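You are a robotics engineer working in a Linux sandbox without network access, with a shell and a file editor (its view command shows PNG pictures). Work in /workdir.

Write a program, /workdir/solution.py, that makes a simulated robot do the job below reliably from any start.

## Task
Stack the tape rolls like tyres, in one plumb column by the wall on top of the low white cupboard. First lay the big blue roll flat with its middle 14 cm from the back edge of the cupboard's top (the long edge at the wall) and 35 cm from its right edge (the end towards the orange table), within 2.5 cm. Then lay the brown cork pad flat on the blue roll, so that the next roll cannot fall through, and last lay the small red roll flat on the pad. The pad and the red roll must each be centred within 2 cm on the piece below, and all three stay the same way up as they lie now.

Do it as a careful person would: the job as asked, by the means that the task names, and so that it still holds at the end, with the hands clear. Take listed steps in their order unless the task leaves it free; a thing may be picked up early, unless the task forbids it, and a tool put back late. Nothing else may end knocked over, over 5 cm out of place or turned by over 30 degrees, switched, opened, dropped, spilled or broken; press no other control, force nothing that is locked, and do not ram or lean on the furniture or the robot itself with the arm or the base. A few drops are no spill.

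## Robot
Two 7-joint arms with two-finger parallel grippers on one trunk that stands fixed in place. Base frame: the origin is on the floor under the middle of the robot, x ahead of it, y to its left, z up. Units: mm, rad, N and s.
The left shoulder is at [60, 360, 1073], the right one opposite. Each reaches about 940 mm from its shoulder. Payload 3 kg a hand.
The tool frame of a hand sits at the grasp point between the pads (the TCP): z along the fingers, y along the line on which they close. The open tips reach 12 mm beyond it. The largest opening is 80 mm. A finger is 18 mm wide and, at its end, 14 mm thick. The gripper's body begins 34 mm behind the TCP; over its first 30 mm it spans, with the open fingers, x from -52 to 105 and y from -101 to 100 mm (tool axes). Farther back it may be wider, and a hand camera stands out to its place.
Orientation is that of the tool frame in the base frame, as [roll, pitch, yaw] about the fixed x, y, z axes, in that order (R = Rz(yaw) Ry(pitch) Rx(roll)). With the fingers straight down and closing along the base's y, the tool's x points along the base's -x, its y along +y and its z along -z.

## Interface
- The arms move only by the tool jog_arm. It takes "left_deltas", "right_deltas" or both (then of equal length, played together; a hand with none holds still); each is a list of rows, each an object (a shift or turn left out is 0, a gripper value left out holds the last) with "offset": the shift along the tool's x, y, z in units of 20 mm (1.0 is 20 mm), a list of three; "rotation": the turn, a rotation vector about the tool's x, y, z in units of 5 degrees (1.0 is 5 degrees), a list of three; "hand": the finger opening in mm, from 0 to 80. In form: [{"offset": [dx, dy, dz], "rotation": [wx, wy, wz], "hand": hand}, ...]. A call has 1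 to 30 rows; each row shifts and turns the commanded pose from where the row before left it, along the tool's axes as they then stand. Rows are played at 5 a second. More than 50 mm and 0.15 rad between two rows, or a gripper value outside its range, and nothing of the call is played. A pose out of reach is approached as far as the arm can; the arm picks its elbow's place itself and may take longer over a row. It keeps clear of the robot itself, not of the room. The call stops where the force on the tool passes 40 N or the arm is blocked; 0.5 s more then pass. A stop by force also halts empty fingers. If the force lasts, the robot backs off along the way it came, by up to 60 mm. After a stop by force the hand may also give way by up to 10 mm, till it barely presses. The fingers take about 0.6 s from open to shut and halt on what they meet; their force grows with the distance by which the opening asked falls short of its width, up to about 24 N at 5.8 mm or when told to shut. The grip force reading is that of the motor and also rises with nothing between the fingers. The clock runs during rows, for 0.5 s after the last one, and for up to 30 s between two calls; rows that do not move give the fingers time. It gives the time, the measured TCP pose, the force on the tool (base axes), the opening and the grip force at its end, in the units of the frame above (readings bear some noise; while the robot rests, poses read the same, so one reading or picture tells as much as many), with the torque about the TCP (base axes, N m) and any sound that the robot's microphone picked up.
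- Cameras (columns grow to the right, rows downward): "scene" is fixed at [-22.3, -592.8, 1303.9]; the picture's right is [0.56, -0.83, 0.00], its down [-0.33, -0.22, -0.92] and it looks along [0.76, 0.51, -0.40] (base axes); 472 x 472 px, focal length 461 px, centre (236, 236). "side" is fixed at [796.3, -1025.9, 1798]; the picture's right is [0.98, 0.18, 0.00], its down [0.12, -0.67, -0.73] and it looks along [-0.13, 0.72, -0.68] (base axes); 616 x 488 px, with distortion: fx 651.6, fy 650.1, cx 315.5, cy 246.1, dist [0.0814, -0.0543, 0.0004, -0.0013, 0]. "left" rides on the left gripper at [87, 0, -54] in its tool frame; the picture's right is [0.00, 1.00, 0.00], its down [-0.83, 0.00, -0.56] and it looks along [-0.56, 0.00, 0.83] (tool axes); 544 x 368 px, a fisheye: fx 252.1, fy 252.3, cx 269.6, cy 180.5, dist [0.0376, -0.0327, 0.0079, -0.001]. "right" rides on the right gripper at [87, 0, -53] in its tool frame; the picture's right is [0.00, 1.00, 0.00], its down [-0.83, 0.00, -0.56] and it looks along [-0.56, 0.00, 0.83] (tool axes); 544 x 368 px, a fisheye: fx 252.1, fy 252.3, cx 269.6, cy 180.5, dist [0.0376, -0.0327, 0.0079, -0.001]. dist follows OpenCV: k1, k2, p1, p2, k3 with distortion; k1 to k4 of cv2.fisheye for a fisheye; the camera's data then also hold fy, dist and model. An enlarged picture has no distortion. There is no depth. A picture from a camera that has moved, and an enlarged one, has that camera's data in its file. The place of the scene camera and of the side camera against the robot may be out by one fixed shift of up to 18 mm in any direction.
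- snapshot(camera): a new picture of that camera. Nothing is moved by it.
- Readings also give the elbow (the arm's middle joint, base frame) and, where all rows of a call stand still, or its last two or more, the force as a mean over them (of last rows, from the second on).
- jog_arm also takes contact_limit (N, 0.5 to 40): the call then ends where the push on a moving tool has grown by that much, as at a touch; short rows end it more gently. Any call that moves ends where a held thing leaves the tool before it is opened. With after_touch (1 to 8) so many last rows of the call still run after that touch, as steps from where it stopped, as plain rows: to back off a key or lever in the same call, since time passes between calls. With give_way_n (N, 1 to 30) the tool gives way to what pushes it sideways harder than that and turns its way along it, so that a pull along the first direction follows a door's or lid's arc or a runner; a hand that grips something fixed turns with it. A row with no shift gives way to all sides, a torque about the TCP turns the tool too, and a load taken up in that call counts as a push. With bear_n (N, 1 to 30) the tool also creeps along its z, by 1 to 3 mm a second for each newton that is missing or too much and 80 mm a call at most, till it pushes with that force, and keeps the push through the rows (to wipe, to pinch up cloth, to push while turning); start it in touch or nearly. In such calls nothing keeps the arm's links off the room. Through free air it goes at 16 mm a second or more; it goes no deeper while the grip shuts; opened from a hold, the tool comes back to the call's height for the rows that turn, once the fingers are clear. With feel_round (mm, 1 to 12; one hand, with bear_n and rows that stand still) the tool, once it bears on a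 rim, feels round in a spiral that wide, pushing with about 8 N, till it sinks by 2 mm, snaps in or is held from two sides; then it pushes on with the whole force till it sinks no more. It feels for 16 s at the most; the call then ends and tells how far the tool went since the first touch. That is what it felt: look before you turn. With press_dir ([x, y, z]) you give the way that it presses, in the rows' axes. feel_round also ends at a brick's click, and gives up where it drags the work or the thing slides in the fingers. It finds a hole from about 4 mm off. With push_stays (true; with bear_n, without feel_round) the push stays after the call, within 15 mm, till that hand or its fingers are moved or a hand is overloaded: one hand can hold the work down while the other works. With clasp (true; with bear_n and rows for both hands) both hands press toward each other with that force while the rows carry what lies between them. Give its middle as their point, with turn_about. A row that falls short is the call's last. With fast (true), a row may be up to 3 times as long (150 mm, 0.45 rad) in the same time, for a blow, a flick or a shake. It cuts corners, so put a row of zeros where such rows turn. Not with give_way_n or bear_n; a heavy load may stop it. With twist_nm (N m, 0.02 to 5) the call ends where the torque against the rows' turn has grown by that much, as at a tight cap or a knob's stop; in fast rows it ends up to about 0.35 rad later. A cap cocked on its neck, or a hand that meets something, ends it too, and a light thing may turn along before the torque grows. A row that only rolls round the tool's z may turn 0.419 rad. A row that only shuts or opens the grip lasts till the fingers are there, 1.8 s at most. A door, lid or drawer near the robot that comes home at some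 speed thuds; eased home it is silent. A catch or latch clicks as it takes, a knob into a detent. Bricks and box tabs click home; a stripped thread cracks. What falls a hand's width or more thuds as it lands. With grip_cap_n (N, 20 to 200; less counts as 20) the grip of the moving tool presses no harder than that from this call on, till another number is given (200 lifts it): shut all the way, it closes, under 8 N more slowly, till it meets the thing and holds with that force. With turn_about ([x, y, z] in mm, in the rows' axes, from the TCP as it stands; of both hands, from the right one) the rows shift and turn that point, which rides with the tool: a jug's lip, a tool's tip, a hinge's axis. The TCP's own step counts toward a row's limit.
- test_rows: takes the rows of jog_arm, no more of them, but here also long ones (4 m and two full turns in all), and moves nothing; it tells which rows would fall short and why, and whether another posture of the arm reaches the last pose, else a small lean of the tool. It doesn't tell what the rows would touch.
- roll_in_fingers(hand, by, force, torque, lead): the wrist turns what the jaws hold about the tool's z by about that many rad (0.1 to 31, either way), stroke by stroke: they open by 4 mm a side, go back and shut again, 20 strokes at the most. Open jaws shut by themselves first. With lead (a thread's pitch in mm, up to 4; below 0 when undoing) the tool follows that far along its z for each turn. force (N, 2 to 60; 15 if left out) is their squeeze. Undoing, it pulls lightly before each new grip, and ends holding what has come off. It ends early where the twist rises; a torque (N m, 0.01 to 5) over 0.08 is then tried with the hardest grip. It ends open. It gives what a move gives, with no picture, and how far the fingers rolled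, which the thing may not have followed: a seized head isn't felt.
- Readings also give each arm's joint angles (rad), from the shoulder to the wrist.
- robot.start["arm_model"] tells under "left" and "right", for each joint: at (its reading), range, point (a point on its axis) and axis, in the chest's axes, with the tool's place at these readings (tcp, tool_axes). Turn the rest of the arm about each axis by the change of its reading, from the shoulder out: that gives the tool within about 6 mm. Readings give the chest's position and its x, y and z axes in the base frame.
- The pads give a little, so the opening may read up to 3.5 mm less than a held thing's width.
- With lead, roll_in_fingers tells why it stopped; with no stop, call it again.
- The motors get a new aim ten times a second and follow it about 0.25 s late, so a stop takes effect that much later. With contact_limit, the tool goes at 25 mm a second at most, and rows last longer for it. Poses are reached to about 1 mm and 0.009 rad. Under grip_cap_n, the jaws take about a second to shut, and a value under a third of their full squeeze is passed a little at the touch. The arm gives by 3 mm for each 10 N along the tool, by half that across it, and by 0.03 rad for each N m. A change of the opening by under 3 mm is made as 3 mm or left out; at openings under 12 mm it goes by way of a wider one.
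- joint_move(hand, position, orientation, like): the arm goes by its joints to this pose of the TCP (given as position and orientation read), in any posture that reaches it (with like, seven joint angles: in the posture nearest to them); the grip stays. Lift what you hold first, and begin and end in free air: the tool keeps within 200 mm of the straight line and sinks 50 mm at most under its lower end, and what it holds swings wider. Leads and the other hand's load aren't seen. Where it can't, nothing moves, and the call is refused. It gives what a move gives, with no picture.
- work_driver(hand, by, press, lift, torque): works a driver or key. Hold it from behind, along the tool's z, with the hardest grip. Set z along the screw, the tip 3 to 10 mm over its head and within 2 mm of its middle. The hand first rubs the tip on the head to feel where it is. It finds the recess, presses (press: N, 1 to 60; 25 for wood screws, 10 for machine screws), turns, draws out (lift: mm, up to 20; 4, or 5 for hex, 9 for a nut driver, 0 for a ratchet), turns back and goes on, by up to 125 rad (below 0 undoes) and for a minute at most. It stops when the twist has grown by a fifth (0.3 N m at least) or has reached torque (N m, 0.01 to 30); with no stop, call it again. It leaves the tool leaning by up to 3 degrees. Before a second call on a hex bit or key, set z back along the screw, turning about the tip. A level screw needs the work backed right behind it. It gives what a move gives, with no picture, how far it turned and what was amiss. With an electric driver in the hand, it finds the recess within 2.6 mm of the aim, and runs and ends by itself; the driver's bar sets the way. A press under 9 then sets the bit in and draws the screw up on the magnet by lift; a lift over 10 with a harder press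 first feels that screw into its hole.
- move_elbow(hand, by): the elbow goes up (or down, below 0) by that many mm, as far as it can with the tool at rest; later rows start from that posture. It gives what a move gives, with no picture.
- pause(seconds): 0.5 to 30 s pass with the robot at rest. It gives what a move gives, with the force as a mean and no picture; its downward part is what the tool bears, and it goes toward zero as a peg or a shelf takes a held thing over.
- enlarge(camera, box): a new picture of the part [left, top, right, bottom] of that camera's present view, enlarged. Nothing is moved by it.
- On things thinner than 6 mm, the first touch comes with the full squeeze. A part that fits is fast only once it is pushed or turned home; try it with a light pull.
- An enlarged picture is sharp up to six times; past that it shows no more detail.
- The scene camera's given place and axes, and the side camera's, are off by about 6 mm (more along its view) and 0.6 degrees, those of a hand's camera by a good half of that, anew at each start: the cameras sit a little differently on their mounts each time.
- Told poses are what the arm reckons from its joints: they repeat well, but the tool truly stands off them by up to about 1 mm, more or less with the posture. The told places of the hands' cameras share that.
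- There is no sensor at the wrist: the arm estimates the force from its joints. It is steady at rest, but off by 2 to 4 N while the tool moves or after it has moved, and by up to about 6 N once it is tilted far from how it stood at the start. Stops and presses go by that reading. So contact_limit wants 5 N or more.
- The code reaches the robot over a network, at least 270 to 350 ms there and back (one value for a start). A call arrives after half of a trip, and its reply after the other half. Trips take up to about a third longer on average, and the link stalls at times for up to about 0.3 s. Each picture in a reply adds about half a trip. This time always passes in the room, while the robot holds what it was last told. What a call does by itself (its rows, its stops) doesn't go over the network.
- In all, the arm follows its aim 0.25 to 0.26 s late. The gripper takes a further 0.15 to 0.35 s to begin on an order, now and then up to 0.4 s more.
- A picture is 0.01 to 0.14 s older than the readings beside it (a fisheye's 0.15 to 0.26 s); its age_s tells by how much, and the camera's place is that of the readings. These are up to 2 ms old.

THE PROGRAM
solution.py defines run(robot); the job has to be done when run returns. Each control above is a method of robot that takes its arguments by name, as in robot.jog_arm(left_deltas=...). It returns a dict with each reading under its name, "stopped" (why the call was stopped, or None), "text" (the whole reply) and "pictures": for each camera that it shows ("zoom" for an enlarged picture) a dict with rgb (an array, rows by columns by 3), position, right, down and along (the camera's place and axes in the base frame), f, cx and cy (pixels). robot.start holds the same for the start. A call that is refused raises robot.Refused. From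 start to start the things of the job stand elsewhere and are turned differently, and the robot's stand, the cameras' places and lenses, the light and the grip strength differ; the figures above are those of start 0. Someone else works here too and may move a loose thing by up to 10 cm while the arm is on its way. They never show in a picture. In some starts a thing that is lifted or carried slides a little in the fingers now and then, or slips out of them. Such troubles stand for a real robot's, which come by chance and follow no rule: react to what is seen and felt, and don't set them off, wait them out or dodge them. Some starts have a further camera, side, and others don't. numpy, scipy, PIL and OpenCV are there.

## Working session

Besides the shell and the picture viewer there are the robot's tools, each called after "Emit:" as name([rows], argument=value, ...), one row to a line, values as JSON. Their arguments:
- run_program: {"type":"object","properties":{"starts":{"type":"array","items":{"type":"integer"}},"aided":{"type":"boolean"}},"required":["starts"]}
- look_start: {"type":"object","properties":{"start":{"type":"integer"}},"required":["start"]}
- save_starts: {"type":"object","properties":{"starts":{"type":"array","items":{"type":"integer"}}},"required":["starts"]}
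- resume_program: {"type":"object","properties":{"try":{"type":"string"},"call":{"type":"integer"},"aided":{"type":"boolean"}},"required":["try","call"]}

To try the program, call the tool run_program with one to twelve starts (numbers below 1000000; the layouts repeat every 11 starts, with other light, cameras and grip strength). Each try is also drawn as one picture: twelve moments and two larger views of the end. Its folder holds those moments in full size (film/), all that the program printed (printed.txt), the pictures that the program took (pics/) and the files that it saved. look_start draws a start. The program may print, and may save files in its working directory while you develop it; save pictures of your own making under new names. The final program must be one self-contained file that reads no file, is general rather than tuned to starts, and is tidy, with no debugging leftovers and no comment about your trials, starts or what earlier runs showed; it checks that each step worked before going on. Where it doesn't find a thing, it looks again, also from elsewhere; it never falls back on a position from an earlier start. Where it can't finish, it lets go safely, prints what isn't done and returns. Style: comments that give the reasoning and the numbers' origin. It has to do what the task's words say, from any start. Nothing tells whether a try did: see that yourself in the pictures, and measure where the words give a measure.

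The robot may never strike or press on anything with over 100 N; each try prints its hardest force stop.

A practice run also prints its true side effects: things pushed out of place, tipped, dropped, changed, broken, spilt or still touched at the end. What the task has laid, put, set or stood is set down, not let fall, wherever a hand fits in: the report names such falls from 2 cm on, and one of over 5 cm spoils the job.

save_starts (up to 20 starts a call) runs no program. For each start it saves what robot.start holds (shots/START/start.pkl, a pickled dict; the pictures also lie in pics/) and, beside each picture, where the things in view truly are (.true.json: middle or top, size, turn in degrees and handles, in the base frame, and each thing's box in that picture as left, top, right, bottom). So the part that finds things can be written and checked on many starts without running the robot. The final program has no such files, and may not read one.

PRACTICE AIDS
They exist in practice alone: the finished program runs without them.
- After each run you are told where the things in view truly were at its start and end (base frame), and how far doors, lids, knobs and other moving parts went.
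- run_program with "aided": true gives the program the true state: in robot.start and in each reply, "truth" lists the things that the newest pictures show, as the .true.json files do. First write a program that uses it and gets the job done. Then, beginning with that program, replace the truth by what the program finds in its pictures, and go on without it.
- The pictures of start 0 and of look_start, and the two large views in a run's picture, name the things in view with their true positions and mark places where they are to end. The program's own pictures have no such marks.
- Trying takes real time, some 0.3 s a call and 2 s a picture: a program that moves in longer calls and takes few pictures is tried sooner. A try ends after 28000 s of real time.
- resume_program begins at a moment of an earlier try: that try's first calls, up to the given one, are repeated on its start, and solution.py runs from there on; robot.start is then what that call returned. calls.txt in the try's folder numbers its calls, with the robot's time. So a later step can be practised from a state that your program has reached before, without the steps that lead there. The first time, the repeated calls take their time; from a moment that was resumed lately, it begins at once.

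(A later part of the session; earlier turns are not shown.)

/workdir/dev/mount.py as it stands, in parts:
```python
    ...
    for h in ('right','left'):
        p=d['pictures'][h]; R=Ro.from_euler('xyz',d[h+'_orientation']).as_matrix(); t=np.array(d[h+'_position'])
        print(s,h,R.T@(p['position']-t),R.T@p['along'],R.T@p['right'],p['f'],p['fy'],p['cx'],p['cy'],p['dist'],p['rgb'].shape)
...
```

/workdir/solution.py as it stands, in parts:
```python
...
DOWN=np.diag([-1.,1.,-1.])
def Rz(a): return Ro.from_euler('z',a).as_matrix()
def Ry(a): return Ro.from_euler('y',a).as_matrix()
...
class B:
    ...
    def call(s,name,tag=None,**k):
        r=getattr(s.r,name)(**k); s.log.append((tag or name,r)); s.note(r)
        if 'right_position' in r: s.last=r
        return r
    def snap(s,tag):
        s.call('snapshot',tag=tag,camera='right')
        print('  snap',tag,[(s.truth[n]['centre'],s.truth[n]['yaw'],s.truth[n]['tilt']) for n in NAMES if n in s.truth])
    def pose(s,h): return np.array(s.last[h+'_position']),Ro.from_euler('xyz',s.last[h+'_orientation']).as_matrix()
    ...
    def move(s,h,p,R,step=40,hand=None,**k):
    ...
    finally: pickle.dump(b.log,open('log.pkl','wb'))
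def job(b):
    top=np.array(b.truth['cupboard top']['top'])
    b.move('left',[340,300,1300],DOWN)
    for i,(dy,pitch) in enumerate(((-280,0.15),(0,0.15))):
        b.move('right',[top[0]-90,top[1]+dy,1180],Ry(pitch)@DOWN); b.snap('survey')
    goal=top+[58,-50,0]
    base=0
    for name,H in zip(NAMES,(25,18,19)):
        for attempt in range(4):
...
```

```bash
cd /workdir; cut -c1-300 runs/003_start1/printed.txt | grep -v "stops so far" | head -42; echo ......; cut -c1-420 runs/003_start10/printed.txt | head -52
```

```text
move left [ 340.  300. 1300.] err [-0.3 -1.1 -0.7] [ 0.0036 -0.003  -0.0006] stop None F [-0.1, -0.5, 0.7] w 80.0 0.0 t 2.9 [0.44, -0.794, -0.124, 2.171, -0.087, 1.758, 0.335]
move right [ 358. -340. 1180.] err [-0.6  0.  -0.9] [ 0.0071 -0.006   0.0036] stop None F [-0.4, 0.2, -1.4] w 80.0 0.2 t 5.0 [-0.218, -0.756, 0.204, 2.429, 0.122, 1.6, -0.08]
  snap survey [([334.0, -367.0, 812.0], -16.0, 0), ([352.0, -86.0, 809.0], 95.0, 0), ([449.0, -238.0, 809.0], 153.0, 0)]
move right [ 358.  -60. 1180.] err [-0.2  0.3 -0.8] [ 0.0061 -0.002   0.0036] stop None F [-0.3, -1.4, -1.1] w 80.0 0.0 t 7.7 [-0.134, -0.503, 0.71, 2.135, 0.382, 1.546, 0.457]
  snap survey [([334.0, -367.0, 812.0], -16.0, 0), ([352.0, -86.0, 809.0], 95.0, 0), ([449.0, -238.0, 809.0], 153.0, 0)]
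move right [ 334.  -320.   925.5] err [-0.1 -0.3 -0.8] [-0.0016 -0.      0.0004] stop None F [-1.2, -0.1, -0.1] w 80.0 0.1 t 11.2 [-0.504, -0.813, 0.864, 3.032, 0.794, 0.888, -0.398]
  snap hover masking tape [([334.0, -367.0, 812.0], -16.0, 0), ([352.0, -86.0, 809.0], 95.0, 0), ([449.0, -238.0, 809.0], 153.0, 0)]
move right [ 334.  -320.   860.5] err [0.  0.8 0.2] [-0.0016 -0.001   0.0004] stop None F [0.0, -0.8, 1.2] w 80.0 0.0 t 13.3 [-0.712, -0.579, 1.199, 3.028, 1.054, 0.628, -0.534]
  snap close masking tape [([334.0, -367.0, 812.0], -16.0, 0), ([352.0, -86.0, 809.0], 95.0, 0), ([449.0, -238.0, 809.0], 153.0, 0)]
move right [ 334.  -320.   860.5] err [-0.1  0.3 -0.1] [-0.0016 -0.001   0.0004] stop None F [0.3, -0.7, 0.8] w 50.0 0.1 t 15.3 [-0.712, -0.579, 1.197, 3.028, 1.054, 0.627, -0.536]
move right [ 334.  -320.   815.5] err [ 0.5  0.5 -0.3] [-0.0016 -0.001   0.0004] stop None F [-1.5, -0.9, 0.2] w 50.0 0.1 t 18.0 [-1.091, -0.234, 1.56, 3.004, 1.049, 0.272, -0.564]
  snap at masking tape [([334.0, -367.0, 812.0], -16.0, 0), ([352.0, -86.0, 809.0], 95.0, 0), ([449.0, -238.0, 809.0], 153.0, 0)]
move right [ 334.  -320.   815.5] err [ 0.2  0.3 -0.1] [-0.0016 -0.004  -0.0004] stop None F [-1.9, -0.8, -0.1] w 16.0 27.2 t 20.5 [-1.086, -0.237, 1.553, 3.004, 1.051, 0.274, -0.565]
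  snap gripped masking tape [([335.0, -366.0, 813.0], -15.0, 0), ([352.0, -86.0, 809.0], 95.0, 0), ([449.0, -238.0, 809.0], 153.0, 0)]
move right [ 334.  -320.   852.5] err [ 0.7  0.4 -0.5] [-0.0036 -0.002  -0.0004] stop None F [-0.7, 0.8, -1.6] w 16.0 27.2 t 22.6 [-0.745, -0.518, 1.23, 3.025, 1.061, 0.567, -0.545]
  snap lifted masking tape [([335.0, -366.0, 849.0], -15.0, 0), ([352.0, -86.0, 809.0], 95.0, 0), ([449.0, -238.0, 809.0], 153.0, 0)]
move right [506. -63. 853.] err [-125.7 -187.    -1.4] [-0.0006 -0.002  -0.0004] stop stopped in row 5 (right hand): the held thing left the tool; the commanded pose is now the measured one F [-0.7, -0.8, -0.5] w 0.0 20.5 t 24.8 [-0.925, -0.447, 1.489, 2.843, 0.963, 0.552, -0.332]
      >> stopped in row 5 (right hand): the held thing left the tool; the commanded pose is now the measured one
  snap carried masking tape [([364.0, -320.0, 812.0], -18.0, 0), ([352.0, -86.0, 809.0], 95.0, 0), ([449.0, -238.0, 809.0], 153.0, 0)]
LOST
move right [506. -63. 966.] err [ 0.7 -0.1 -0.5] [0.0036 0.002  0.0016] stop None F [-0.1, -0.6, -1.5] w 80.0 0.0 t 27.5 [-1.203, -0.602, 1.707, 2.185, 0.724, 1.005, 0.089]
move right [ 358. -160. 1180.] err [ 1.1  0.3 -0.8] [-0.0018 -0.002   0.0016] stop None F [0.6, -0.7, -0.6] w 80.0 0.0 t 29.8 [-0.527, -0.843, 0.749, 2.265, 0.539, 1.714, 0.024]
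  snap survey [([364.0, -320.0, 812.0], -18.0, 0), ([352.0, -86.0, 809.0], 95.0, 0), ([449.0, -238.0, 809.0], 153.0, 0)]
move right [ 364.  -273.   925.5] err [-0.1 -0.3  0.6] [0.0004 0.003  0.0016] stop None F [-1.5, 0.1, 0.3] w 80.0 0.1 t 32.5 [-0.567, -0.723, 1.012, 2.906, 0.826, 0.871, -0.302]
  snap hover masking tape [([364.0, -320.0, 812.0], -18.0, 0), ([352.0, -86.0, 809.0], 95.0, 0), ([449.0, -238.0, 809.0], 153.0, 0)]
move right [ 364.  -273.   860.5] err [0.5 0.3 0.7] [0.0016 0.002  0.0006] stop None F [-0.9, -0.2, -0.6] w 80.0 0.0 t 34.6 [-0.74, -0.442, 1.262, 2.922, 0.894, 0.55, -0.326]
  snap close masking tape [([364.0, -320.0, 812.0], -18.0, 0), ([352.0, -86.0, 809.0], 95.0, 0), ([449.0, -238.0, 809.0], 153.0, 0)]
move right [ 364.  -273.   860.5] err [0.4 0.3 0.3] [0.0016 0.002  0.0016] stop None F [-1.0, -0.1, -0.9] w 50.0 0.1 t 36.6 [-0.74, -0.44, 1.262, 2.922, 0.895, 0.546, -0.326]
move right [ 364.  -273.   815.5] err [ 0.5  0.3 21.6] [0.0004 0.002  0.0006] stop stopped in row 4 (right hand): the force on the tool changed by as much as was asked; the commanded pose now lies on the row's line, as far along as the tool got F [-0.1, -0.3, 1.2] w 50.0 0.1 t 38.7 [-0.909, -0.29, 1
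      >> stopped in row 4 (right hand): the force on the tool changed by as much as was asked; the commanded pose now lies on the row's line, as far along as the tool got
  snap at masking tape [([352.0, -269.0, 812.0], -18.0, 0), ([352.0, -86.0, 809.0], 95.0, 0), ([449.0, -238.0, 809.0], 153.0, 0)]
move right [ 364.  -273.   815.5] err [ 2.8 -0.7 21.4] [-0.0004 -0.004   0.0016] stop stopped in row 1 (right hand): the force on the tool passed its limit at 40 N (the readings are from after the stop); the commanded pose is now the measured one F [-0.9, -0.5, 3.5] w 32.8 2.3 t 40.3 [-0.923, -0.283
      >> stopped in row 1 (right hand): the force on the tool passed its limit at 40 N (the readings are from after the stop); the commanded pose is now the measured one
  snap gripped masking tape [([353.0, -270.0, 812.0], -19.0, 0), ([352.0, -86.0, 809.0], 95.0, 0), ([449.0, -238.0, 809.0], 153.0, 0)]
move right [ 364.  -273.   852.5] err [-0.2 -0.1 -0.2] [-0.0016 -0.004   0.0036] stop None F [-1.2, 0.5, -1.2] w 50.4 0.1 t 42.0 [-0.771, -0.382, 1.293, 2.929, 0.885, 0.482, -0.319]
  snap lifted masking tape [([353.0, -270.0, 812.0], -19.0, 0), ([352.0, -86.0, 809.0], 95.0, 0), ([449.0, -238.0, 809.0], 153.0, 0)]
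move right [506. -63. 853.] err [ 0.4  0.1 -1.3] [ 0.0016 -0.002   0.0036] stop None F [-1.0, -0.4, -1.7] w 50.4 0.0 t 46.0 [-1.518, -0.63, 2.126, 2.217, 0.827, 0.745, 0.035]
  snap carried masking tape [([353.0, -270.0, 812.0], -19.0, 0), ([352.0, -86.0, 809.0], 95.0, 0), ([449.0, -238.0, 809.0], 153.0, 0)]
move right [506. -63. 812.] err [-0.1  0.7  0.2] [-0.0004 -0.004   0.0036] stop stopped in row 9 (right hand): the force on the tool changed by as much as was asked; the commanded pose now lies on the row's line, as far along as the tool got F [-1.1, -0.6, -0.4] w 50.4 0.1 t 49.6 [-1.593, -0.705, 2.
      >> stopped in row 9 (right hand): the force on the tool changed by as much as was asked; the commanded pose now lies on the row's line, as far along as the tool got
  snap down masking tape [([353.0, -270.0, 812.0], -19.0, 0), ([352.0, -86.0, 809.0], 95.0, 0), ([449.0, -238.0, 809.0], 153.0, 0)]
move right [505.9 -62.3 812.2] err [0.  0.1 0. ] [0. 0. 0.] stop None F [-1.1, -0.5, -0.8] w 50.4 0.2 t 51.1 [-1.593, -0.705, 2.225, 2.196, 0.927, 0.696, -0.024]
......
move left [ 340.  300. 1300.] err [ 0.2 -0.5  0.4] [ 0.0046 -0.002   0.0006] stop None F [1.6, 0.3, 0.5] w 80.1 0.1 t 2.5 [0.483, -0.798, -0.15, 2.166, -0.105, 1.763, 0.358]
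move right [ 358. -340. 1180.] err [-0.1 -0.1  0.2] [ 0.0018 -0.007  -0.0016] stop None F [1.4, -1.1, -2.1] w 80.1 0.1 t 4.1 [-0.07, -0.738, 0.096, 2.428, 0.061, 1.593, -0.007]
  snap survey [([444.0, -246.0, 812.0], -20.0, 0), ([322.0, -240.0, 809.0], 95.0, 0), ([372.0, -107.0, 809.0], -17.0, 0)]
move right [ 358.  -60. 1180.] err [0.  0.1 0.3] [0.0055 0.002  0.0006] stop None F [1.6, -2.4, -0.4] w 80.1 0.1 t 6.8 [0.08, -0.429, 0.548, 2.136, 0.298, 1.515, 0.536]
  snap survey [([444.0, -246.0, 812.0], -20.0, 0), ([322.0, -240.0, 809.0], 95.0, 0), ([372.0, -107.0, 809.0], -17.0, 0)]
move right [ 444.  -199.   925.5] err [-0.6  0.9  0.2] [ 0.0016  0.007  -0.0036] stop None F [0.4, -0.7, -1.7] w 80.1 0.1 t 9.7 [-0.094, -0.154, 0.51, 2.655, 0.129, 0.634, 0.3]
  snap hover masking tape [([444.0, -246.0, 812.0], -20.0, 0), ([322.0, -240.0, 809.0], 95.0, 0), ([372.0, -107.0, 809.0], -17.0, 0)]
move right [ 444.  -199.   860.5] err [0.3 0.9 0.2] [ 0.0036  0.005  -0.0016] stop None F [0.8, 0.3, -2.0] w 80.1 0.1 t 11.7 [-0.122, 0.056, 0.508, 2.67, -0.066, 0.428, 0.443]
  snap close masking tape [([422.0, -328.0, 812.0], -22.0, 0), ([322.0, -240.0, 809.0], 95.0, 0), ([372.0, -107.0, 809.0], -17.0, 0)]
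MOVED
move right [ 422.  -281.   925.5] err [ 0.1 -0.4  0.3] [-0.0026  0.002  -0.0016] stop None F [0.6, -1.0, -0.3] w 80.1 0.0 t 13.6 [-0.143, -0.291, 0.391, 2.798, 0.192, 0.625, 0.073]
  snap hover masking tape [([422.0, -328.0, 812.0], -22.0, 0), ([322.0, -240.0, 809.0], 95.0, 0), ([372.0, -107.0, 809.0], -17.0, 0)]
move right [ 422.  -281.   860.5] err [-0.7  0.6  0.8] [-0.0026  0.002  -0.0016] stop None F [1.1, 0.5, 0.0] w 80.1 0.1 t 15.7 [-0.188, -0.07, 0.422, 2.82, 0.08, 0.387, 0.157]
  snap close masking tape [([422.0, -328.0, 812.0], -22.0, 0), ([322.0, -240.0, 809.0], 95.0, 0), ([372.0, -107.0, 809.0], -17.0, 0)]
move right [ 422.  -281.   860.5] err [0.1 0.5 0.6] [-0.0026  0.002  -0.0016] stop None F [0.8, 0.5, 0.0] w 49.9 0.0 t 17.6 [-0.188, -0.066, 0.422, 2.819, 0.077, 0.386, 0.157]
move right [ 422.  -281.   815.5] err [-0.6  0.7  0.6] [-0.0026  0.002  -0.0036] stop None F [-0.6, -1.8, 0.0] w 49.9 0.0 t 20.2 [-0.188, 0.115, 0.363, 2.805, -0.169, 0.234, 0.333]
  snap at masking tape [([422.0, -328.0, 812.0], -22.0, 0), ([322.0, -240.0, 809.0], 95.0, 0), ([372.0, -107.0, 809.0], -17.0, 0)]
move right [ 422.  -281.   815.5] err [-0.5  0.6  0.6] [-0.0026  0.002  -0.0016] stop None F [-0.6, -1.7, 0.0] w 17.8 20.9 t 22.6 [-0.19, 0.113, 0.363, 2.806, -0.168, 0.234, 0.333]
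  snap gripped masking tape [([422.0, -327.0, 813.0], -22.0, 0), ([322.0, -240.0, 809.0], 95.0, 0), ([372.0, -107.0, 809.0], -17.0, 0)]
move right [ 422.  -281.   852.5] err [-0.2  0.3  0. ] [-0.0026  0.004  -0.0016] stop None F [0.1, -2.1, -1.6] w 17.8 20.8 t 24.6 [-0.199, -0.035, 0.424, 2.82, 0.049, 0.356, 0.176]
  snap lifted masking tape [([423.0, -328.0, 849.0], -22.0, 0), ([322.0, -240.0, 809.0], 95.0, 0), ([372.0, -107.0, 809.0], -17.0, 0)]
move right [506. -63. 853.] err [ 0.   0.8 -0.2] [-0.0036  0.004  -0.0036] stop None F [-0.8, -1.5, -1.1] w 17.8 20.8 t 28.3 [0.066, 0.375, 0.503, 2.264, -0.325, 0.571, 0.812]
  snap carried masking tape [([507.0, -110.0, 849.0], -22.0, 0), ([322.0, -240.0, 809.0], 95.0, 0), ([372.0, -107.0, 809.0], -17.0, 0)]
move right [506. -63. 812.] err [0.3 0.8 4.4] [-0.0036  0.002  -0.0016] stop stopped in row 9 (right hand): the force on the tool changed by as much as was asked; the commanded pose now lies on the row's line, as far along as the tool got F [-0.7, -1.8, -0.2] w 17.8 20.5 t 31.7 [0.113, 0.463, 0.44, 2.248, -0.396, 0.503, 0.86]
      >> stopped in row 9 (right hand): the force on the tool changed by as much as was asked; the commanded pose now lies on the row's line, as far along as the tool got
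  snap down masking tape [([507.0, -110.0, 813.0], -22.0, 0), ([322.0, -240.0, 809.0], 95.0, 0), ([372.0, -107.0, 809.0], -17.0, 0)]
move right [506.3 -62.2 816.4] err [ 0.  -0.1 -0.1] [0. 0. 0.] stop None F [-0.5, -1.8, -0.4] w 49.9 0.0 t 33.6 [0.113, 0.461, 0.44, 2.25, -0.396, 0.503, 0.86]
  snap open masking tape [([507.0, -110.0, 812.0], -22.0, 0), ([322.0, -240.0, 809.0], 95.0, 0), ([372.0, -107.0, 809.0], -17.0, 0)]
move right [506. -63. 916.] err [-0.2 -0.1 -0.3] [ 0.0036 -0.     -0.0016] stop None F [0.2, -1.0, -0.6] w 49.9 0.1 t 35.9 [0.028, 0.225, 0.559, 2.262, -0.19, 0.7, 0.721]
move right [506. -63. 916.] err [-0.4  0.1 -0.2] [ 0.0036 -0.     -0.0016] stop None F [-0.1, -1.0, -0.5] w 79.9 0.2 t 37.3 [0.03, 0.225, 0.559, 2.26, -0.19, 0.7, 0.723]
  snap after masking tape [([507.0, -110.0, 812.0], -22.0, 0), ([322.0, -240.0, 809.0], 95.0, 0), ([372.0, -107.0, 809.0], -17.0, 0)]
move right [ 358. -340. 1180.] err [-1.2  0.9  0.2] [-0.0017 -0.007   0.0006] stop None F [-0.1, -0.9, -0.4] w 79.9 0.1 t 40.9 [-0.141, -0.747, 0.147, 2.428, 0.096, 1.599, -0.044]
  snap survey [([507.0, -110.0, 812.0], -22.0, 0), ([322.0, -240.0, 809.0], 95.0, 0), ([372.0, -107.0, 809.0], -17.0, 0)]
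move right [ 358.  -60. 1180.] err [-1.1  1.2 -0.7] [0.0064 0.     0.0016] stop None F [0.1, -1.9, -0.8] w 79.9 0.0 t 43.6 [-0.023, -0.463, 0.632, 2.136, 0.337, 1.529, 0.503]
  snap survey [([507.0, -110.0, 812.0], -22.0, 0), ([322.0, -240.0, 809.0], 95.0, 0), ([372.0, -107.0, 809.0], -17.0, 0)]
move right [ 322. -240.  926.] err [-1.4 -0.6  0.1] [ 0.0036 -0.004   0.0061] stop None F [-0.1, 0.0, -0.5] w 79.9 0.0 t 47.3 [-0.23, -0.761, 0.855, 3.002, 0.754, 0.86, 1.401]
  snap hover cork pad [([507.0, -110.0, 812.0], -22.0, 0), ([322.0, -240.0, 809.0], 95.0, 0), ([372.0, -107.0, 809.0], -17.0, 0)]
move right [ 322. -240.  861.] err [-0.8  0.6  1. ] [ 0.0036 -0.003   0.0021] stop None F [-0.7, -0.8, -1.3] w 79.9 0.0 t 49.4 [-0.347, -0.445, 1.047, 3.018, 0.845, 0.52, 1.365]
  snap close cork pad [([507.0, -110.0, 812.0], -22.0, 0), ([322.0, -240.0, 809.0], 95.0, 0), ([372.0, -107.0, 809.0], -17.0, 0)]
move right [ 322. -240.  861.] err [-1.1  0.6  0.9] [ 0.0036 -0.003   0.0021] stop None F [-0.5, -0.8, -1.3] w 79.9 0.1 t 50.8 [-0.346, -0.445, 1.047, 3.019, 0.846, 0.52, 1.365]
move right [ 322. -240.  816.] err [-0.7 -0.4  0.9] [ 0.0036 -0.003   0.0021] stop None F [0.2, -1.2, -1.1] w 79.9 0.0 t 53.4 [-0.661, -0.113, 1.288, 3.026, 0.614, 0.185, 1.504]
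  snap at cork pad [([507.0, -110.0, 812.0], -22.0, 0), ([322.0, -240.0, 809.0], 95.0, 0), ([372.0, -107.0, 809.0], -17.0, 0)]
move right [ 322. -240.  816.] err [-0.8 -0.4  0.9] [ 0.0016 -0.005   0.0041] stop None F [0.1, -1.2, -1.2] w 69.5 21.1 t 56.0 [-0.661, -0.113, 1.288, 3.026, 0.614, 0.185, 1.504]
  snap gripped cork pad [([507.0, -110.0, 812.0], -22.0, 0), ([321.0, -240.0, 809.0], 95.0, 0), ([372.0, -107.0, 809.0], -17.0, 0)]
move right [ 322. -240.  853.] err [-1.  -0.5  0.1] [ 0.0016 -0.003   0.0041] stop stopped in row 4 (right hand): the held thing left the tool; the commanded pose is now the measured one F [0.6, -1.5, -0.4] w 0.0 0.0 t 58.6 [-0.387, -0.398, 1.091, 3.018, 0.859, 0.468, 1.354]
      >> stopped in row 4 (right hand): the held thing left the tool; the commanded pose is now the measured one
  snap lifted cork pad [([507.0, -110.0, 812.0], -22.0, 0), ([322.0, -240.0, 809.0], 95.0, 0), ([372.0, -107.0, 809.0], -17.0, 0)]
move right [ 506. -110.  853.] err [-0.3  0.6 -0.3] [ 0.0036 -0.004   0.0018] stop None F [-0.2, -2.1, -0.2] w 0.0 15.5 t 62.3 [-1.761, -0.415, 2.318, 2.334, 0.552, 0.592, 0.871]
  snap carried cork pad [([507.0, -110.0, 812.0], -22.0, 0), ([322.0, -240.0, 809.0], 95.0, 0), ([372.0, -107.0, 809.0], -17.0, 0)]
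LOST
move right [ 506. -110.  966.] err [-0.2  0.9 -1.3] [-0.0016  0.     -0.0002] stop None F [0.6, -0.4, -1.3] w 80.1 0.0 t 64.2 [-1.508, -0.082, 2.016, 2.321, 0.106, 0.785, 1.176]
move right [ 358. -160. 1180.] err [0.6 0.7 0.2] [ 0.0001 -0.002  -0.0036] stop None F [0.7, 0.0, -1.2] w 80.1 0.0 t 66.4 [-1.616, 0.791, 2.435, 2.288, -0.354, 1.593, 1.007]
```

View /workdir/runs/003_start1/film.png

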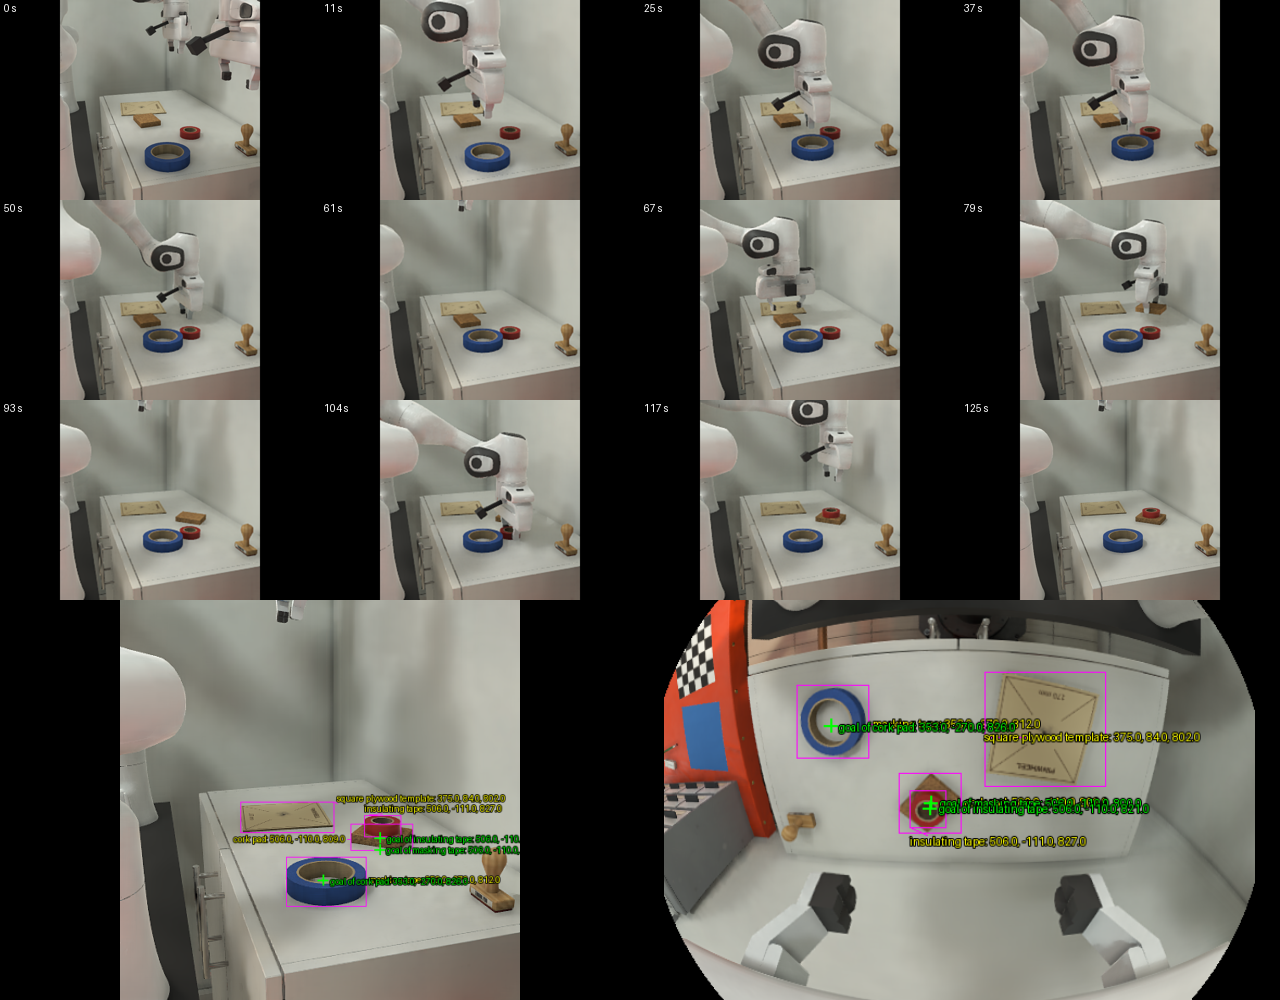

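```bash
cd /workdir; cut -c1-520 runs/003_start10/printed.txt | sed -n 53,80p; echo; grep -n ">>" runs/003_start10/printed.txt | cut -c1-500; sed -n 1,40p runs/003_start0/printed.txt | cut -c1-200 | grep move
```

```text
  snap survey [([507.0, -110.0, 812.0], -22.0, 0), ([322.0, -240.0, 809.0], 95.0, 0), ([372.0, -107.0, 809.0], -17.0, 0)]
move right [ 322. -240.  926.] err [2.2 0.  0.5] [ 0.0066 -0.004  -0.0009] stop None F [1.2, -2.1, 0.5] w 80.1 0.0 t 70.2 [-2.501, 0.578, 2.859, 3.032, -0.241, 0.693, 2.073]
  snap hover cork pad [([507.0, -110.0, 812.0], -22.0, 0), ([322.0, -240.0, 809.0], 95.0, 0), ([372.0, -107.0, 809.0], -17.0, 0)]
move right [ 322. -240.  861.] err [ 2.1 -0.1 65.4] [ 0.0056 -0.004  -0.0019] stop None F [0.9, -2.2, 0.2] w 80.1 0.0 t 71.7 [-2.501, 0.579, 2.861, 3.033, -0.244, 0.689, 2.075]
  snap close cork pad [([507.0, -110.0, 812.0], -22.0, 0), ([322.0, -240.0, 809.0], 95.0, 0), ([372.0, -107.0, 809.0], -17.0, 0)]
move right [ 322. -240.  861.] err [ 2.1 -0.1 65.4] [ 0.0056 -0.004  -0.0019] stop None F [0.9, -2.3, 0.2] w 80.1 0.0 t 73.2 [-2.501, 0.579, 2.861, 3.033, -0.244, 0.689, 2.075]
move right [ 322. -240.  816.] err [  4.    1.  102.1] [ 0.0136 -0.002  -0.0009] stop None F [0.2, -2.5, 0.1] w 80.1 0.0 t 74.5 [-2.492, 0.536, 2.847, 3.028, -0.243, 0.658, 2.072]
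  snap at cork pad [([507.0, -110.0, 812.0], -22.0, 0), ([322.0, -240.0, 809.0], 95.0, 0), ([372.0, -107.0, 809.0], -17.0, 0)]
move right [ 322. -240.  816.] err [  3.9   0.9 102. ] [ 0.0136 -0.002  -0.0009] stop None F [0.2, -2.5, 0.1] w 0.0 16.4 t 77.0 [-2.492, 0.536, 2.847, 3.028, -0.243, 0.658, 2.072]
  snap gripped cork pad [([507.0, -110.0, 812.0], -22.0, 0), ([322.0, -240.0, 809.0], 95.0, 0), ([372.0, -107.0, 809.0], -17.0, 0)]
move right [ 322. -240.  853.] err [  3.3   0.5 102.1] [ 0.0136 -0.002  -0.0009] stop None F [-0.3, -1.4, -1.4] w 0.0 16.2 t 79.1 [-2.482, 0.667, 2.854, 2.993, -0.239, 0.822, 2.079]
  snap lifted cork pad [([507.0, -110.0, 812.0], -22.0, 0), ([322.0, -240.0, 809.0], 95.0, 0), ([372.0, -107.0, 809.0], -17.0, 0)]
move right [ 506. -110.  853.] err [ 3.4  1.8 98.9] [ 0.0106  0.003  -0.0072] stop None F [0.6, -1.4, -0.6] w 0.0 16.6 t 82.8 [-1.913, -0.099, 2.421, 2.309, 0.094, 0.773, 1.178]
  snap carried cork pad [([507.0, -110.0, 812.0], -22.0, 0), ([322.0, -240.0, 809.0], 95.0, 0), ([372.0, -107.0, 809.0], -17.0, 0)]
LOST
move right [ 506. -110.  966.] err [  4.7   1.6 100.2] [ 0.0086  0.009  -0.0032] stop None F [0.9, -1.6, -1.2] w 79.6 0.1 t 84.6 [-1.827, 0.117, 2.354, 2.175, -0.087, 1.061, 1.314]
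move right [ 358. -160. 1180.] err [  7.2   2.2 101. ] [ 0.0013  0.009  -0.0055] stop None F [0.1, 0.8, -1.4] w 79.6 0.0 t 86.9 [-1.792, 0.6, 2.59, 1.983, -0.182, 1.787, 0.86]
  snap survey [([507.0, -110.0, 812.0], -22.0, 0), ([322.0, -240.0, 809.0], 95.0, 0), ([372.0, -107.0, 809.0], -17.0, 0)]
move right [ 322. -240.  926.] err [  6.    1.  104.3] [ 0.0106 -0.0021 -0.0189] stop None F [0.8, 0.2, -1.3] w 79.6 0.0 t 90.6 [-2.44, 0.82, 2.859, 2.868, -0.227, 1.094, 2.079]
  snap hover cork pad [([507.0, -110.0, 812.0], -22.0, 0), ([322.0, -240.0, 809.0], 95.0, 0), ([372.0, -107.0, 809.0], -17.0, 0)]
move right [ 322. -240.  861.] err [  4.9   0.9 104.7] [ 0.0126 -0.0001 -0.0209] stop None F [-0.4, -0.4, -0.9] w 79.6 0.0 t 92.7 [-2.454, 0.695, 2.826, 2.976, -0.26, 0.864, 2.077]
  snap close cork pad [([507.0, -110.0, 812.0], -22.0, 0), ([322.0, -240.0, 809.0], 95.0, 0), ([372.0, -107.0, 809.0], -17.0, 0)]
move right [ 322. -240.  861.] err [  5.    1.  104.7] [ 0.0106 -0.0001 -0.0229] stop None F [-0.1, -0.5, -1.0] w 79.6 0.2 t 94.2 [-2.454, 0.695, 2.826, 2.976, -0.26, 0.864, 2.077]
move right [ 322. -240.  816.] err [  3.6   0.9 104.7] [ 0.0126 -0.0001 -0.0229] stop None F [-1.1, -1.9, -1.2] w 79.6 0.1 t 96.8 [-2.442, 0.557, 2.78, 3.026, -0.298, 0.677, 2.089]
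  snap at cork pad [([507.0, -110.0, 812.0], -22.0, 0), ([322.0, -240.0, 809.0], 95.0, 0), ([372.0, -107.0, 809.0], -17.0, 0)]
move right [ 322. -240.  816.] err [  3.9   1.1 104.5] [ 0.0126 -0.0001 -0.0229] stop None F [-1.1, -2.2, -1.2] w 0.0 16.7 t 99.2 [-2.442, 0.555, 2.78, 3.026, -0.298, 0.675, 2.089]
  snap gripped cork pad [([507.0, -110.0, 812.0], -22.0, 0), ([322.0, -240.0, 809.0], 95.0, 0), ([372.0, -107.0, 809.0], -17.0, 0)]
move right [ 322. -240.  853.] err [  4.7   0.7 105.2] [ 0.0106 -0.0001 -0.0229] stop None F [-0.6, -0.6, -1.5] w 0.0 16.9 t 101.3 [-2.452, 0.677, 2.815, 2.986, -0.271, 0.834, 2.08]

25:      >> stopped in row 9 (right hand): the force on the tool changed by as much as was asked; the commanded pose now lies on the row's line, as far along as the tool got
46:      >> stopped in row 4 (right hand): the held thing left the tool; the commanded pose is now the measured one
move left [ 340.  300. 1300.] err [ 0.1  0.3 -1.3] [ 0.0016 -0.003   0.0006] stop None F [1.0, -0.6, 0.2] w 79.9 0.0 t 2.5 [0.244, -0.787, -0.019, 2.175, -0.012, 1.751, 0.229]
move right [ 658. -340. 1180.] err [-0.5 -0.2  0.1] [-0.0018 -0.001   0.0016] stop None F [-1.0, -1.5, -2.3] w 79.9 0.1 t 4.7 [-0.014, 0.223, 0.052, 1.47, -0.003, 1.597, 0.038]
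move right [ 658.  -60. 1180.] err [ 0.4 -0.7  0.4] [ 0.0014 -0.004   0.0016] stop None F [1.1, -1.3, -1.3] w 79.9 0.1 t 7.5 [0.314, 0.518, 0.202, 1.044, -0.03, 1.719, 0.496]
move right [ 651.  -209.   925.5] err [-0.2  0.   0.8] [-0.0004 -0.002  -0.0036] stop None F [-0.5, -0.6, 1.2] w 79.9 0.0 t 10.5 [0.141, 0.36, 0.115, 1.979, -0.056, 0.805, 0.284]
move right [ 651.  -209.   860.5] err [ 0.  -0.5  0.5] [ 0.0016 -0.     -0.0016] stop None F [0.4, -0.5, -0.4] w 79.9 0.1 t 12.8 [0.15, 0.478, 0.101, 1.991, -0.077, 0.677, 0.298]
move right [ 651.  -209.   860.5] err [ 0.1 -0.6  0.5] [ 0.0016 -0.     -0.0016] stop None F [0.5, -0.6, -0.6] w 50.0 0.0 t 14.9 [0.15, 0.476, 0.101, 1.991, -0.077, 0.677, 0.298]
move right [ 651.  -209.   815.5] err [0.3 0.3 0.3] [ 0.0016 -0.     -0.0016] stop None F [0.1, -1.1, -0.4] w 50.0 0.0 t 17.7 [0.161, 0.571, 0.091, 1.979, -0.089, 0.595, 0.307]
move right [ 651.  -209.   815.5] err [0.2 0.2 0.5] [ 0.0016 -0.     -0.0016] stop None F [-0.4, -1.3, -1.0] w 18.7 24.1 t 20.4 [0.161, 0.569, 0.091, 1.981, -0.089, 0.595, 0.307]
move right [ 651.  -209.   852.5] err [-0.2  0.  -0.2] [-0.0004  0.     -0.0016] stop None F [0.1, 0.4, -4.1] w 18.7 23.7 t 22.7 [0.154, 0.492, 0.099, 1.991, -0.077, 0.66, 0.298]
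move right [806. -63. 853.] err [-0.1  0.4 -0.2] [-0.0004  0.     -0.0036] stop None F [0.4, 0.1, -1.7] w 18.7 23.7 t 26.4 [0.342, 1.22, 0.093, 0.679, -0.091, 1.246, 0.401]
move right [806. -63. 812.] err [1.1 0.1 3.9] [-0.0004  0.     -0.0036] stop stopped in row 9 (right hand): the force on the tool changed by as much as was asked; the commanded pose now lies on the ro
move right [807.1 -62.9 815.9] err [-0.7 -0.5  0.1] [0. 0. 0.] stop None F [0.4, -0.7, -0.8] w 49.7 0.1 t 32.0 [0.346, 1.295, 0.089, 0.634, -0.091, 1.215, 0.398]
move right [806. -63. 916.] err [-0.1  0.3 -0.5] [-0.0006 -0.002   0.0056] stop None F [0.3, 0.1, -2.0] w 49.7 0.2 t 34.7 [0.346, 1.145, 0.089, 0.656, -0.084, 1.342, 0.407]
move right [806. -63. 916.] err [-1.1  0.   0.1] [-0.0006 -0.002   0.0056] stop None F [1.3, 0.6, -1.3] w 79.6 0.0 t 36.2 [0.344, 1.133, 0.089, 0.677, -0.084, 1.333, 0.407]
move right [ 658. -340. 1180.] err [-3.   0.5  0.4] [-0.0067 -0.005   0.0075] stop None F [-0.4, -1.5, -2.4] w 79.6 0.0 t 39.9 [0.005, 0.211, 0.03, 1.487, 0.005, 1.588, 0.04]
move right [ 658.  -60. 1180.] err [-0.9  0.1 -0.1] [-0.0009 -0.003   0.0085] stop None F [-0.1, -1.1, -1.5] w 79.6 0.1 t 42.8 [0.326, 0.511, 0.183, 1.054, -0.019, 1.712, 0.499]
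move right [ 679. -129.  926.] err [-1.  -0.2  0. ] [ 0.0006 -0.     -0.    ] stop None F [1.1, -1.0, -1.4] w 79.6 0.0 t 45.6 [0.283, 0.496, 0.084, 1.763, -0.051, 0.887, 0.721]
move right [ 679. -129.  861.] err [-0.8  0.2  0.2] [ 0.0016 -0.     -0.    ] stop None F [0.1, -0.7, -1.4] w 79.6 0.0 t 47.9 [0.29, 0.602, 0.075, 1.773, -0.061, 0.77, 0.726]
move right [ 679. -129.  861.] err [-0.8  0.2  0.2] [ 0.0006 -0.     -0.    ] stop None F [0.3, -0.6, -1.6] w 79.6 0.0 t 49.5 [0.29, 0.6, 0.075, 1.775, -0.061, 0.77, 0.726]
move right [ 679. -129.  816.] err [-1.   0.1 -0.3] [ 0.0016  0.002  -0.    ] stop None F [0.1, -0.9, 0.5] w 79.6 0.1 t 52.1 [0.295, 0.686, 0.066, 1.765, -0.066, 0.695, 0.731]
move right [ 679. -129.  816.] err [-0.8  0.  -0.1] [-0.0004  0.002   0.006 ] stop None F [1.2, -0.2, -0.2] w 69.5 23.6 t 54.8 [0.297, 0.686, 0.066, 1.765, -0.065, 0.695, 0.735]
move right [ 679. -129.  853.] err [-1.2 -0.2 -0.2] [0.0016 0.002  0.006 ] stop None F [0.6, 0.2, -4.5] w 69.5 23.6 t 57.1 [0.293, 0.614, 0.07, 1.777, -0.059, 0.754, 0.731]
```

```bash
cd /workdir; cat > dev/mlog.py <<'E'
import sys,pickle,cv2,numpy as np
log=pickle.load(open(sys.argv[1]+'/log.pkl','rb')); keys=sys.argv[4:]
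ims=[]
for i,(tag,r) in enumerate(log):
    for c,p in r.get('pictures',{}).items():
        if c in('right',) and (not keys or any(k in tag for k in keys)):
            im=p['rgb'][...,::-1].copy(); cv2.putText(im,f'{i} {tag}',(5,20),0,0.6,(0,255,255),2); ims.append(im)
cols=int(sys.argv[3])
h=max(i.shape[0] for i in ims); w=max(i.shape[1] for i in ims)
rows=(len(ims)+cols-1)//cols
M=np.zeros((rows*h,cols*w,3),np.uint8)
for k,i in enumerate(ims):
    M[k//cols*h:k//cols*h+i.shape[0],k%cols*w:k%cols*w+i.shape[1]]=i
cv2.imwrite(sys.argv[2],M)
E
python3 dev/mlog.py runs/003_start0 dev/m.png 3 "at " carried after gripped
```

```text
(no output)
```

View /workdir/dev/m.png

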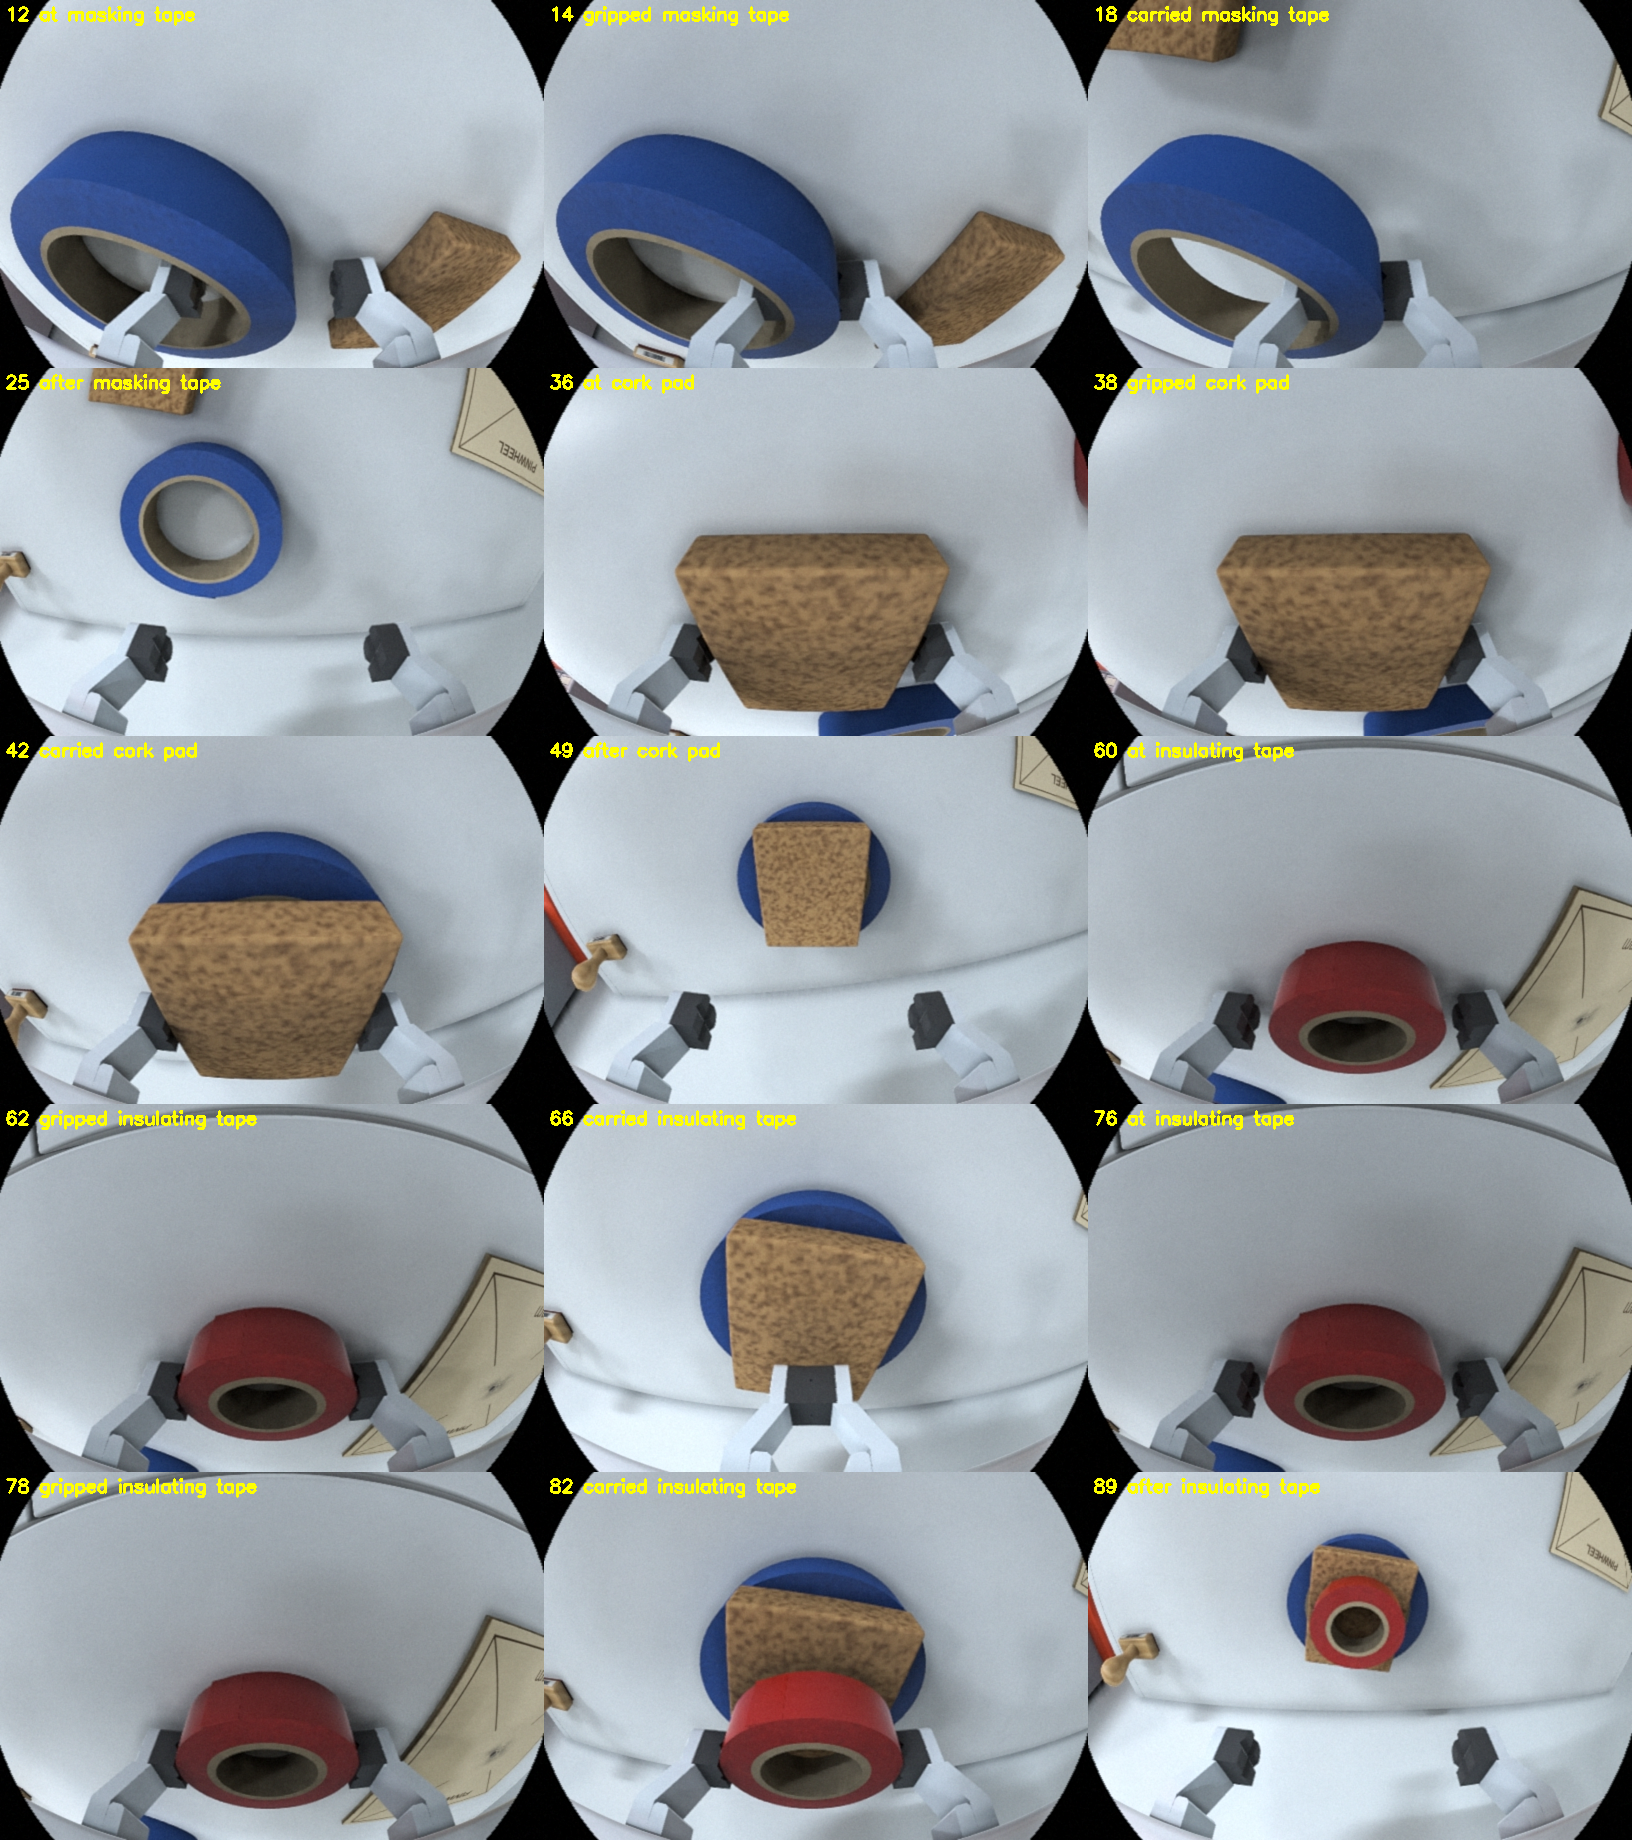

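```bash
cd /workdir; python3 - <<'E'
s=open('solution.py').read()
open('dev/aided_base.py','w').write(s[:s.index('def job(b):')])
E
cp dev/aided_base.py solution.py; cat >> solution.py <<'E'
def home(b,h,p,R):
    sh=np.array([60,-360 if h=='right' else 360])
    bear=np.arctan2(p[1]-sh[1],p[0]-sh[0]); sg=1 if h=='right' else -1
    like=[sg*bear,0.0,0,2.0,0,1.2,sg*bear]
    try:
        r=b.call('joint_move',hand=h,position=list(map(float,p)),orientation=Ro.from_matrix(R).as_euler('xyz').tolist(),like=like)
    except b.r.Refused as e:
        print('refused',e); return
    p1,R1=b.pose(h); b.cmd[h]=(np.array(p,float),R)
    print('joint_move',(p1-p).round(1),Ro.from_matrix(R.T@R1).as_rotvec().round(4),r['stopped'],r['clock'],r[h+'_joint angles'],[l for l in r['text'].split('\n') if not l.startswith(('clock','left_','right_','chest'))])
def test(b,h,poses):
    p0,R0=b.cmd[h]; rows=[]
    for p,R in poses:
        p=np.array(p,float)
        rows.append({'offset':(R0.T@(p-p0)/20).tolist(),'rotation':(np.degrees(Ro.from_matrix(R0.T@R).as_rotvec())/5).tolist()}); p0,R0=p,R
    r=b.r.test_rows(**{h+'_deltas':rows})
    return r
def job(b):
    top=np.array(b.truth['cupboard top']['top'])
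    b.move('left',[340,300,1300],DOWN)
    home(b,'right',[358,-200,1180],Ry(.15)@DOWN); b.snap('survey')
    b.move('right',[358,-200,1170],Ry(.15)@DOWN)
    first=True
    for x,y in ((322,-240),(300,-300),(285,-360),(285,-420),(285,-150),(806,-110),(830,-110),(700,150)):
        s=''
        for yaw in range(-180,180,30):
            R=Rz(np.radians(yaw))@DOWN
            r=test(b,'right',[([x,y,930],R),([x,y,816],R),([x,y,835],R)])
            ok='every row' in r['text']; s+=' %d:%s'%(yaw,'ok' if ok else '--')
            if not ok and first: print({k:v for k,v in r.items() if k!='truth'}); first=False
        print(x,y,s)
        if not ok: print('    ',r['text'])
    # drag the pad
    for F,d in ((6,[0,-40,0]),(12,[30,0,0])):
        b.snap('x'); c=np.array(b.truth['cork pad']['centre'])
        b.move('right',c+[0,0,60],DOWN,hand=0); b.snap('predrag')
        c=np.array(b.truth['cork pad']['centre'])
        b.move('right',c+[0,0,30],DOWN,hand=0)
        b.move('right',c+[0,0,10],DOWN,4,contact_limit=6)
        b.move('right',b.cmd['right'][0]+d,DOWN,4,bear_n=F)
        b.cmd['right']=b.pose('right')
        b.snap('dragged')
        b.move('right',b.cmd['right'][0]+[0,0,80],DOWN); b.snap('dragged')
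    home(b,'right',[358,-200,1180],Ry(.15)@DOWN); b.snap('survey')
    b.move('right',[358,-200,1170],Ry(.15)@DOWN)
    home(b,'right',[358,-200,1170],Ry(.15)@DOWN)
    home(b,'right',[330,-560,1330],DOWN)
    home(b,'left',[400,-100,1050],DOWN)
    for x,y in ((322,-240),(300,-300),(285,-360),(285,-420)):
        s=''
        for yaw in range(-180,180,30):
            R=Rz(np.radians(yaw))@DOWN
            r=test(b,'left',[([x,y,930],R),([x,y,816],R),([x,y,835],R)])
            ok='every row' in r['text']; s+=' %d:%s'%(yaw,'ok' if ok else '--')
        print(x,y,s)
        if not ok: print('    ',r['text'])
E
```

```text
(no output)
```

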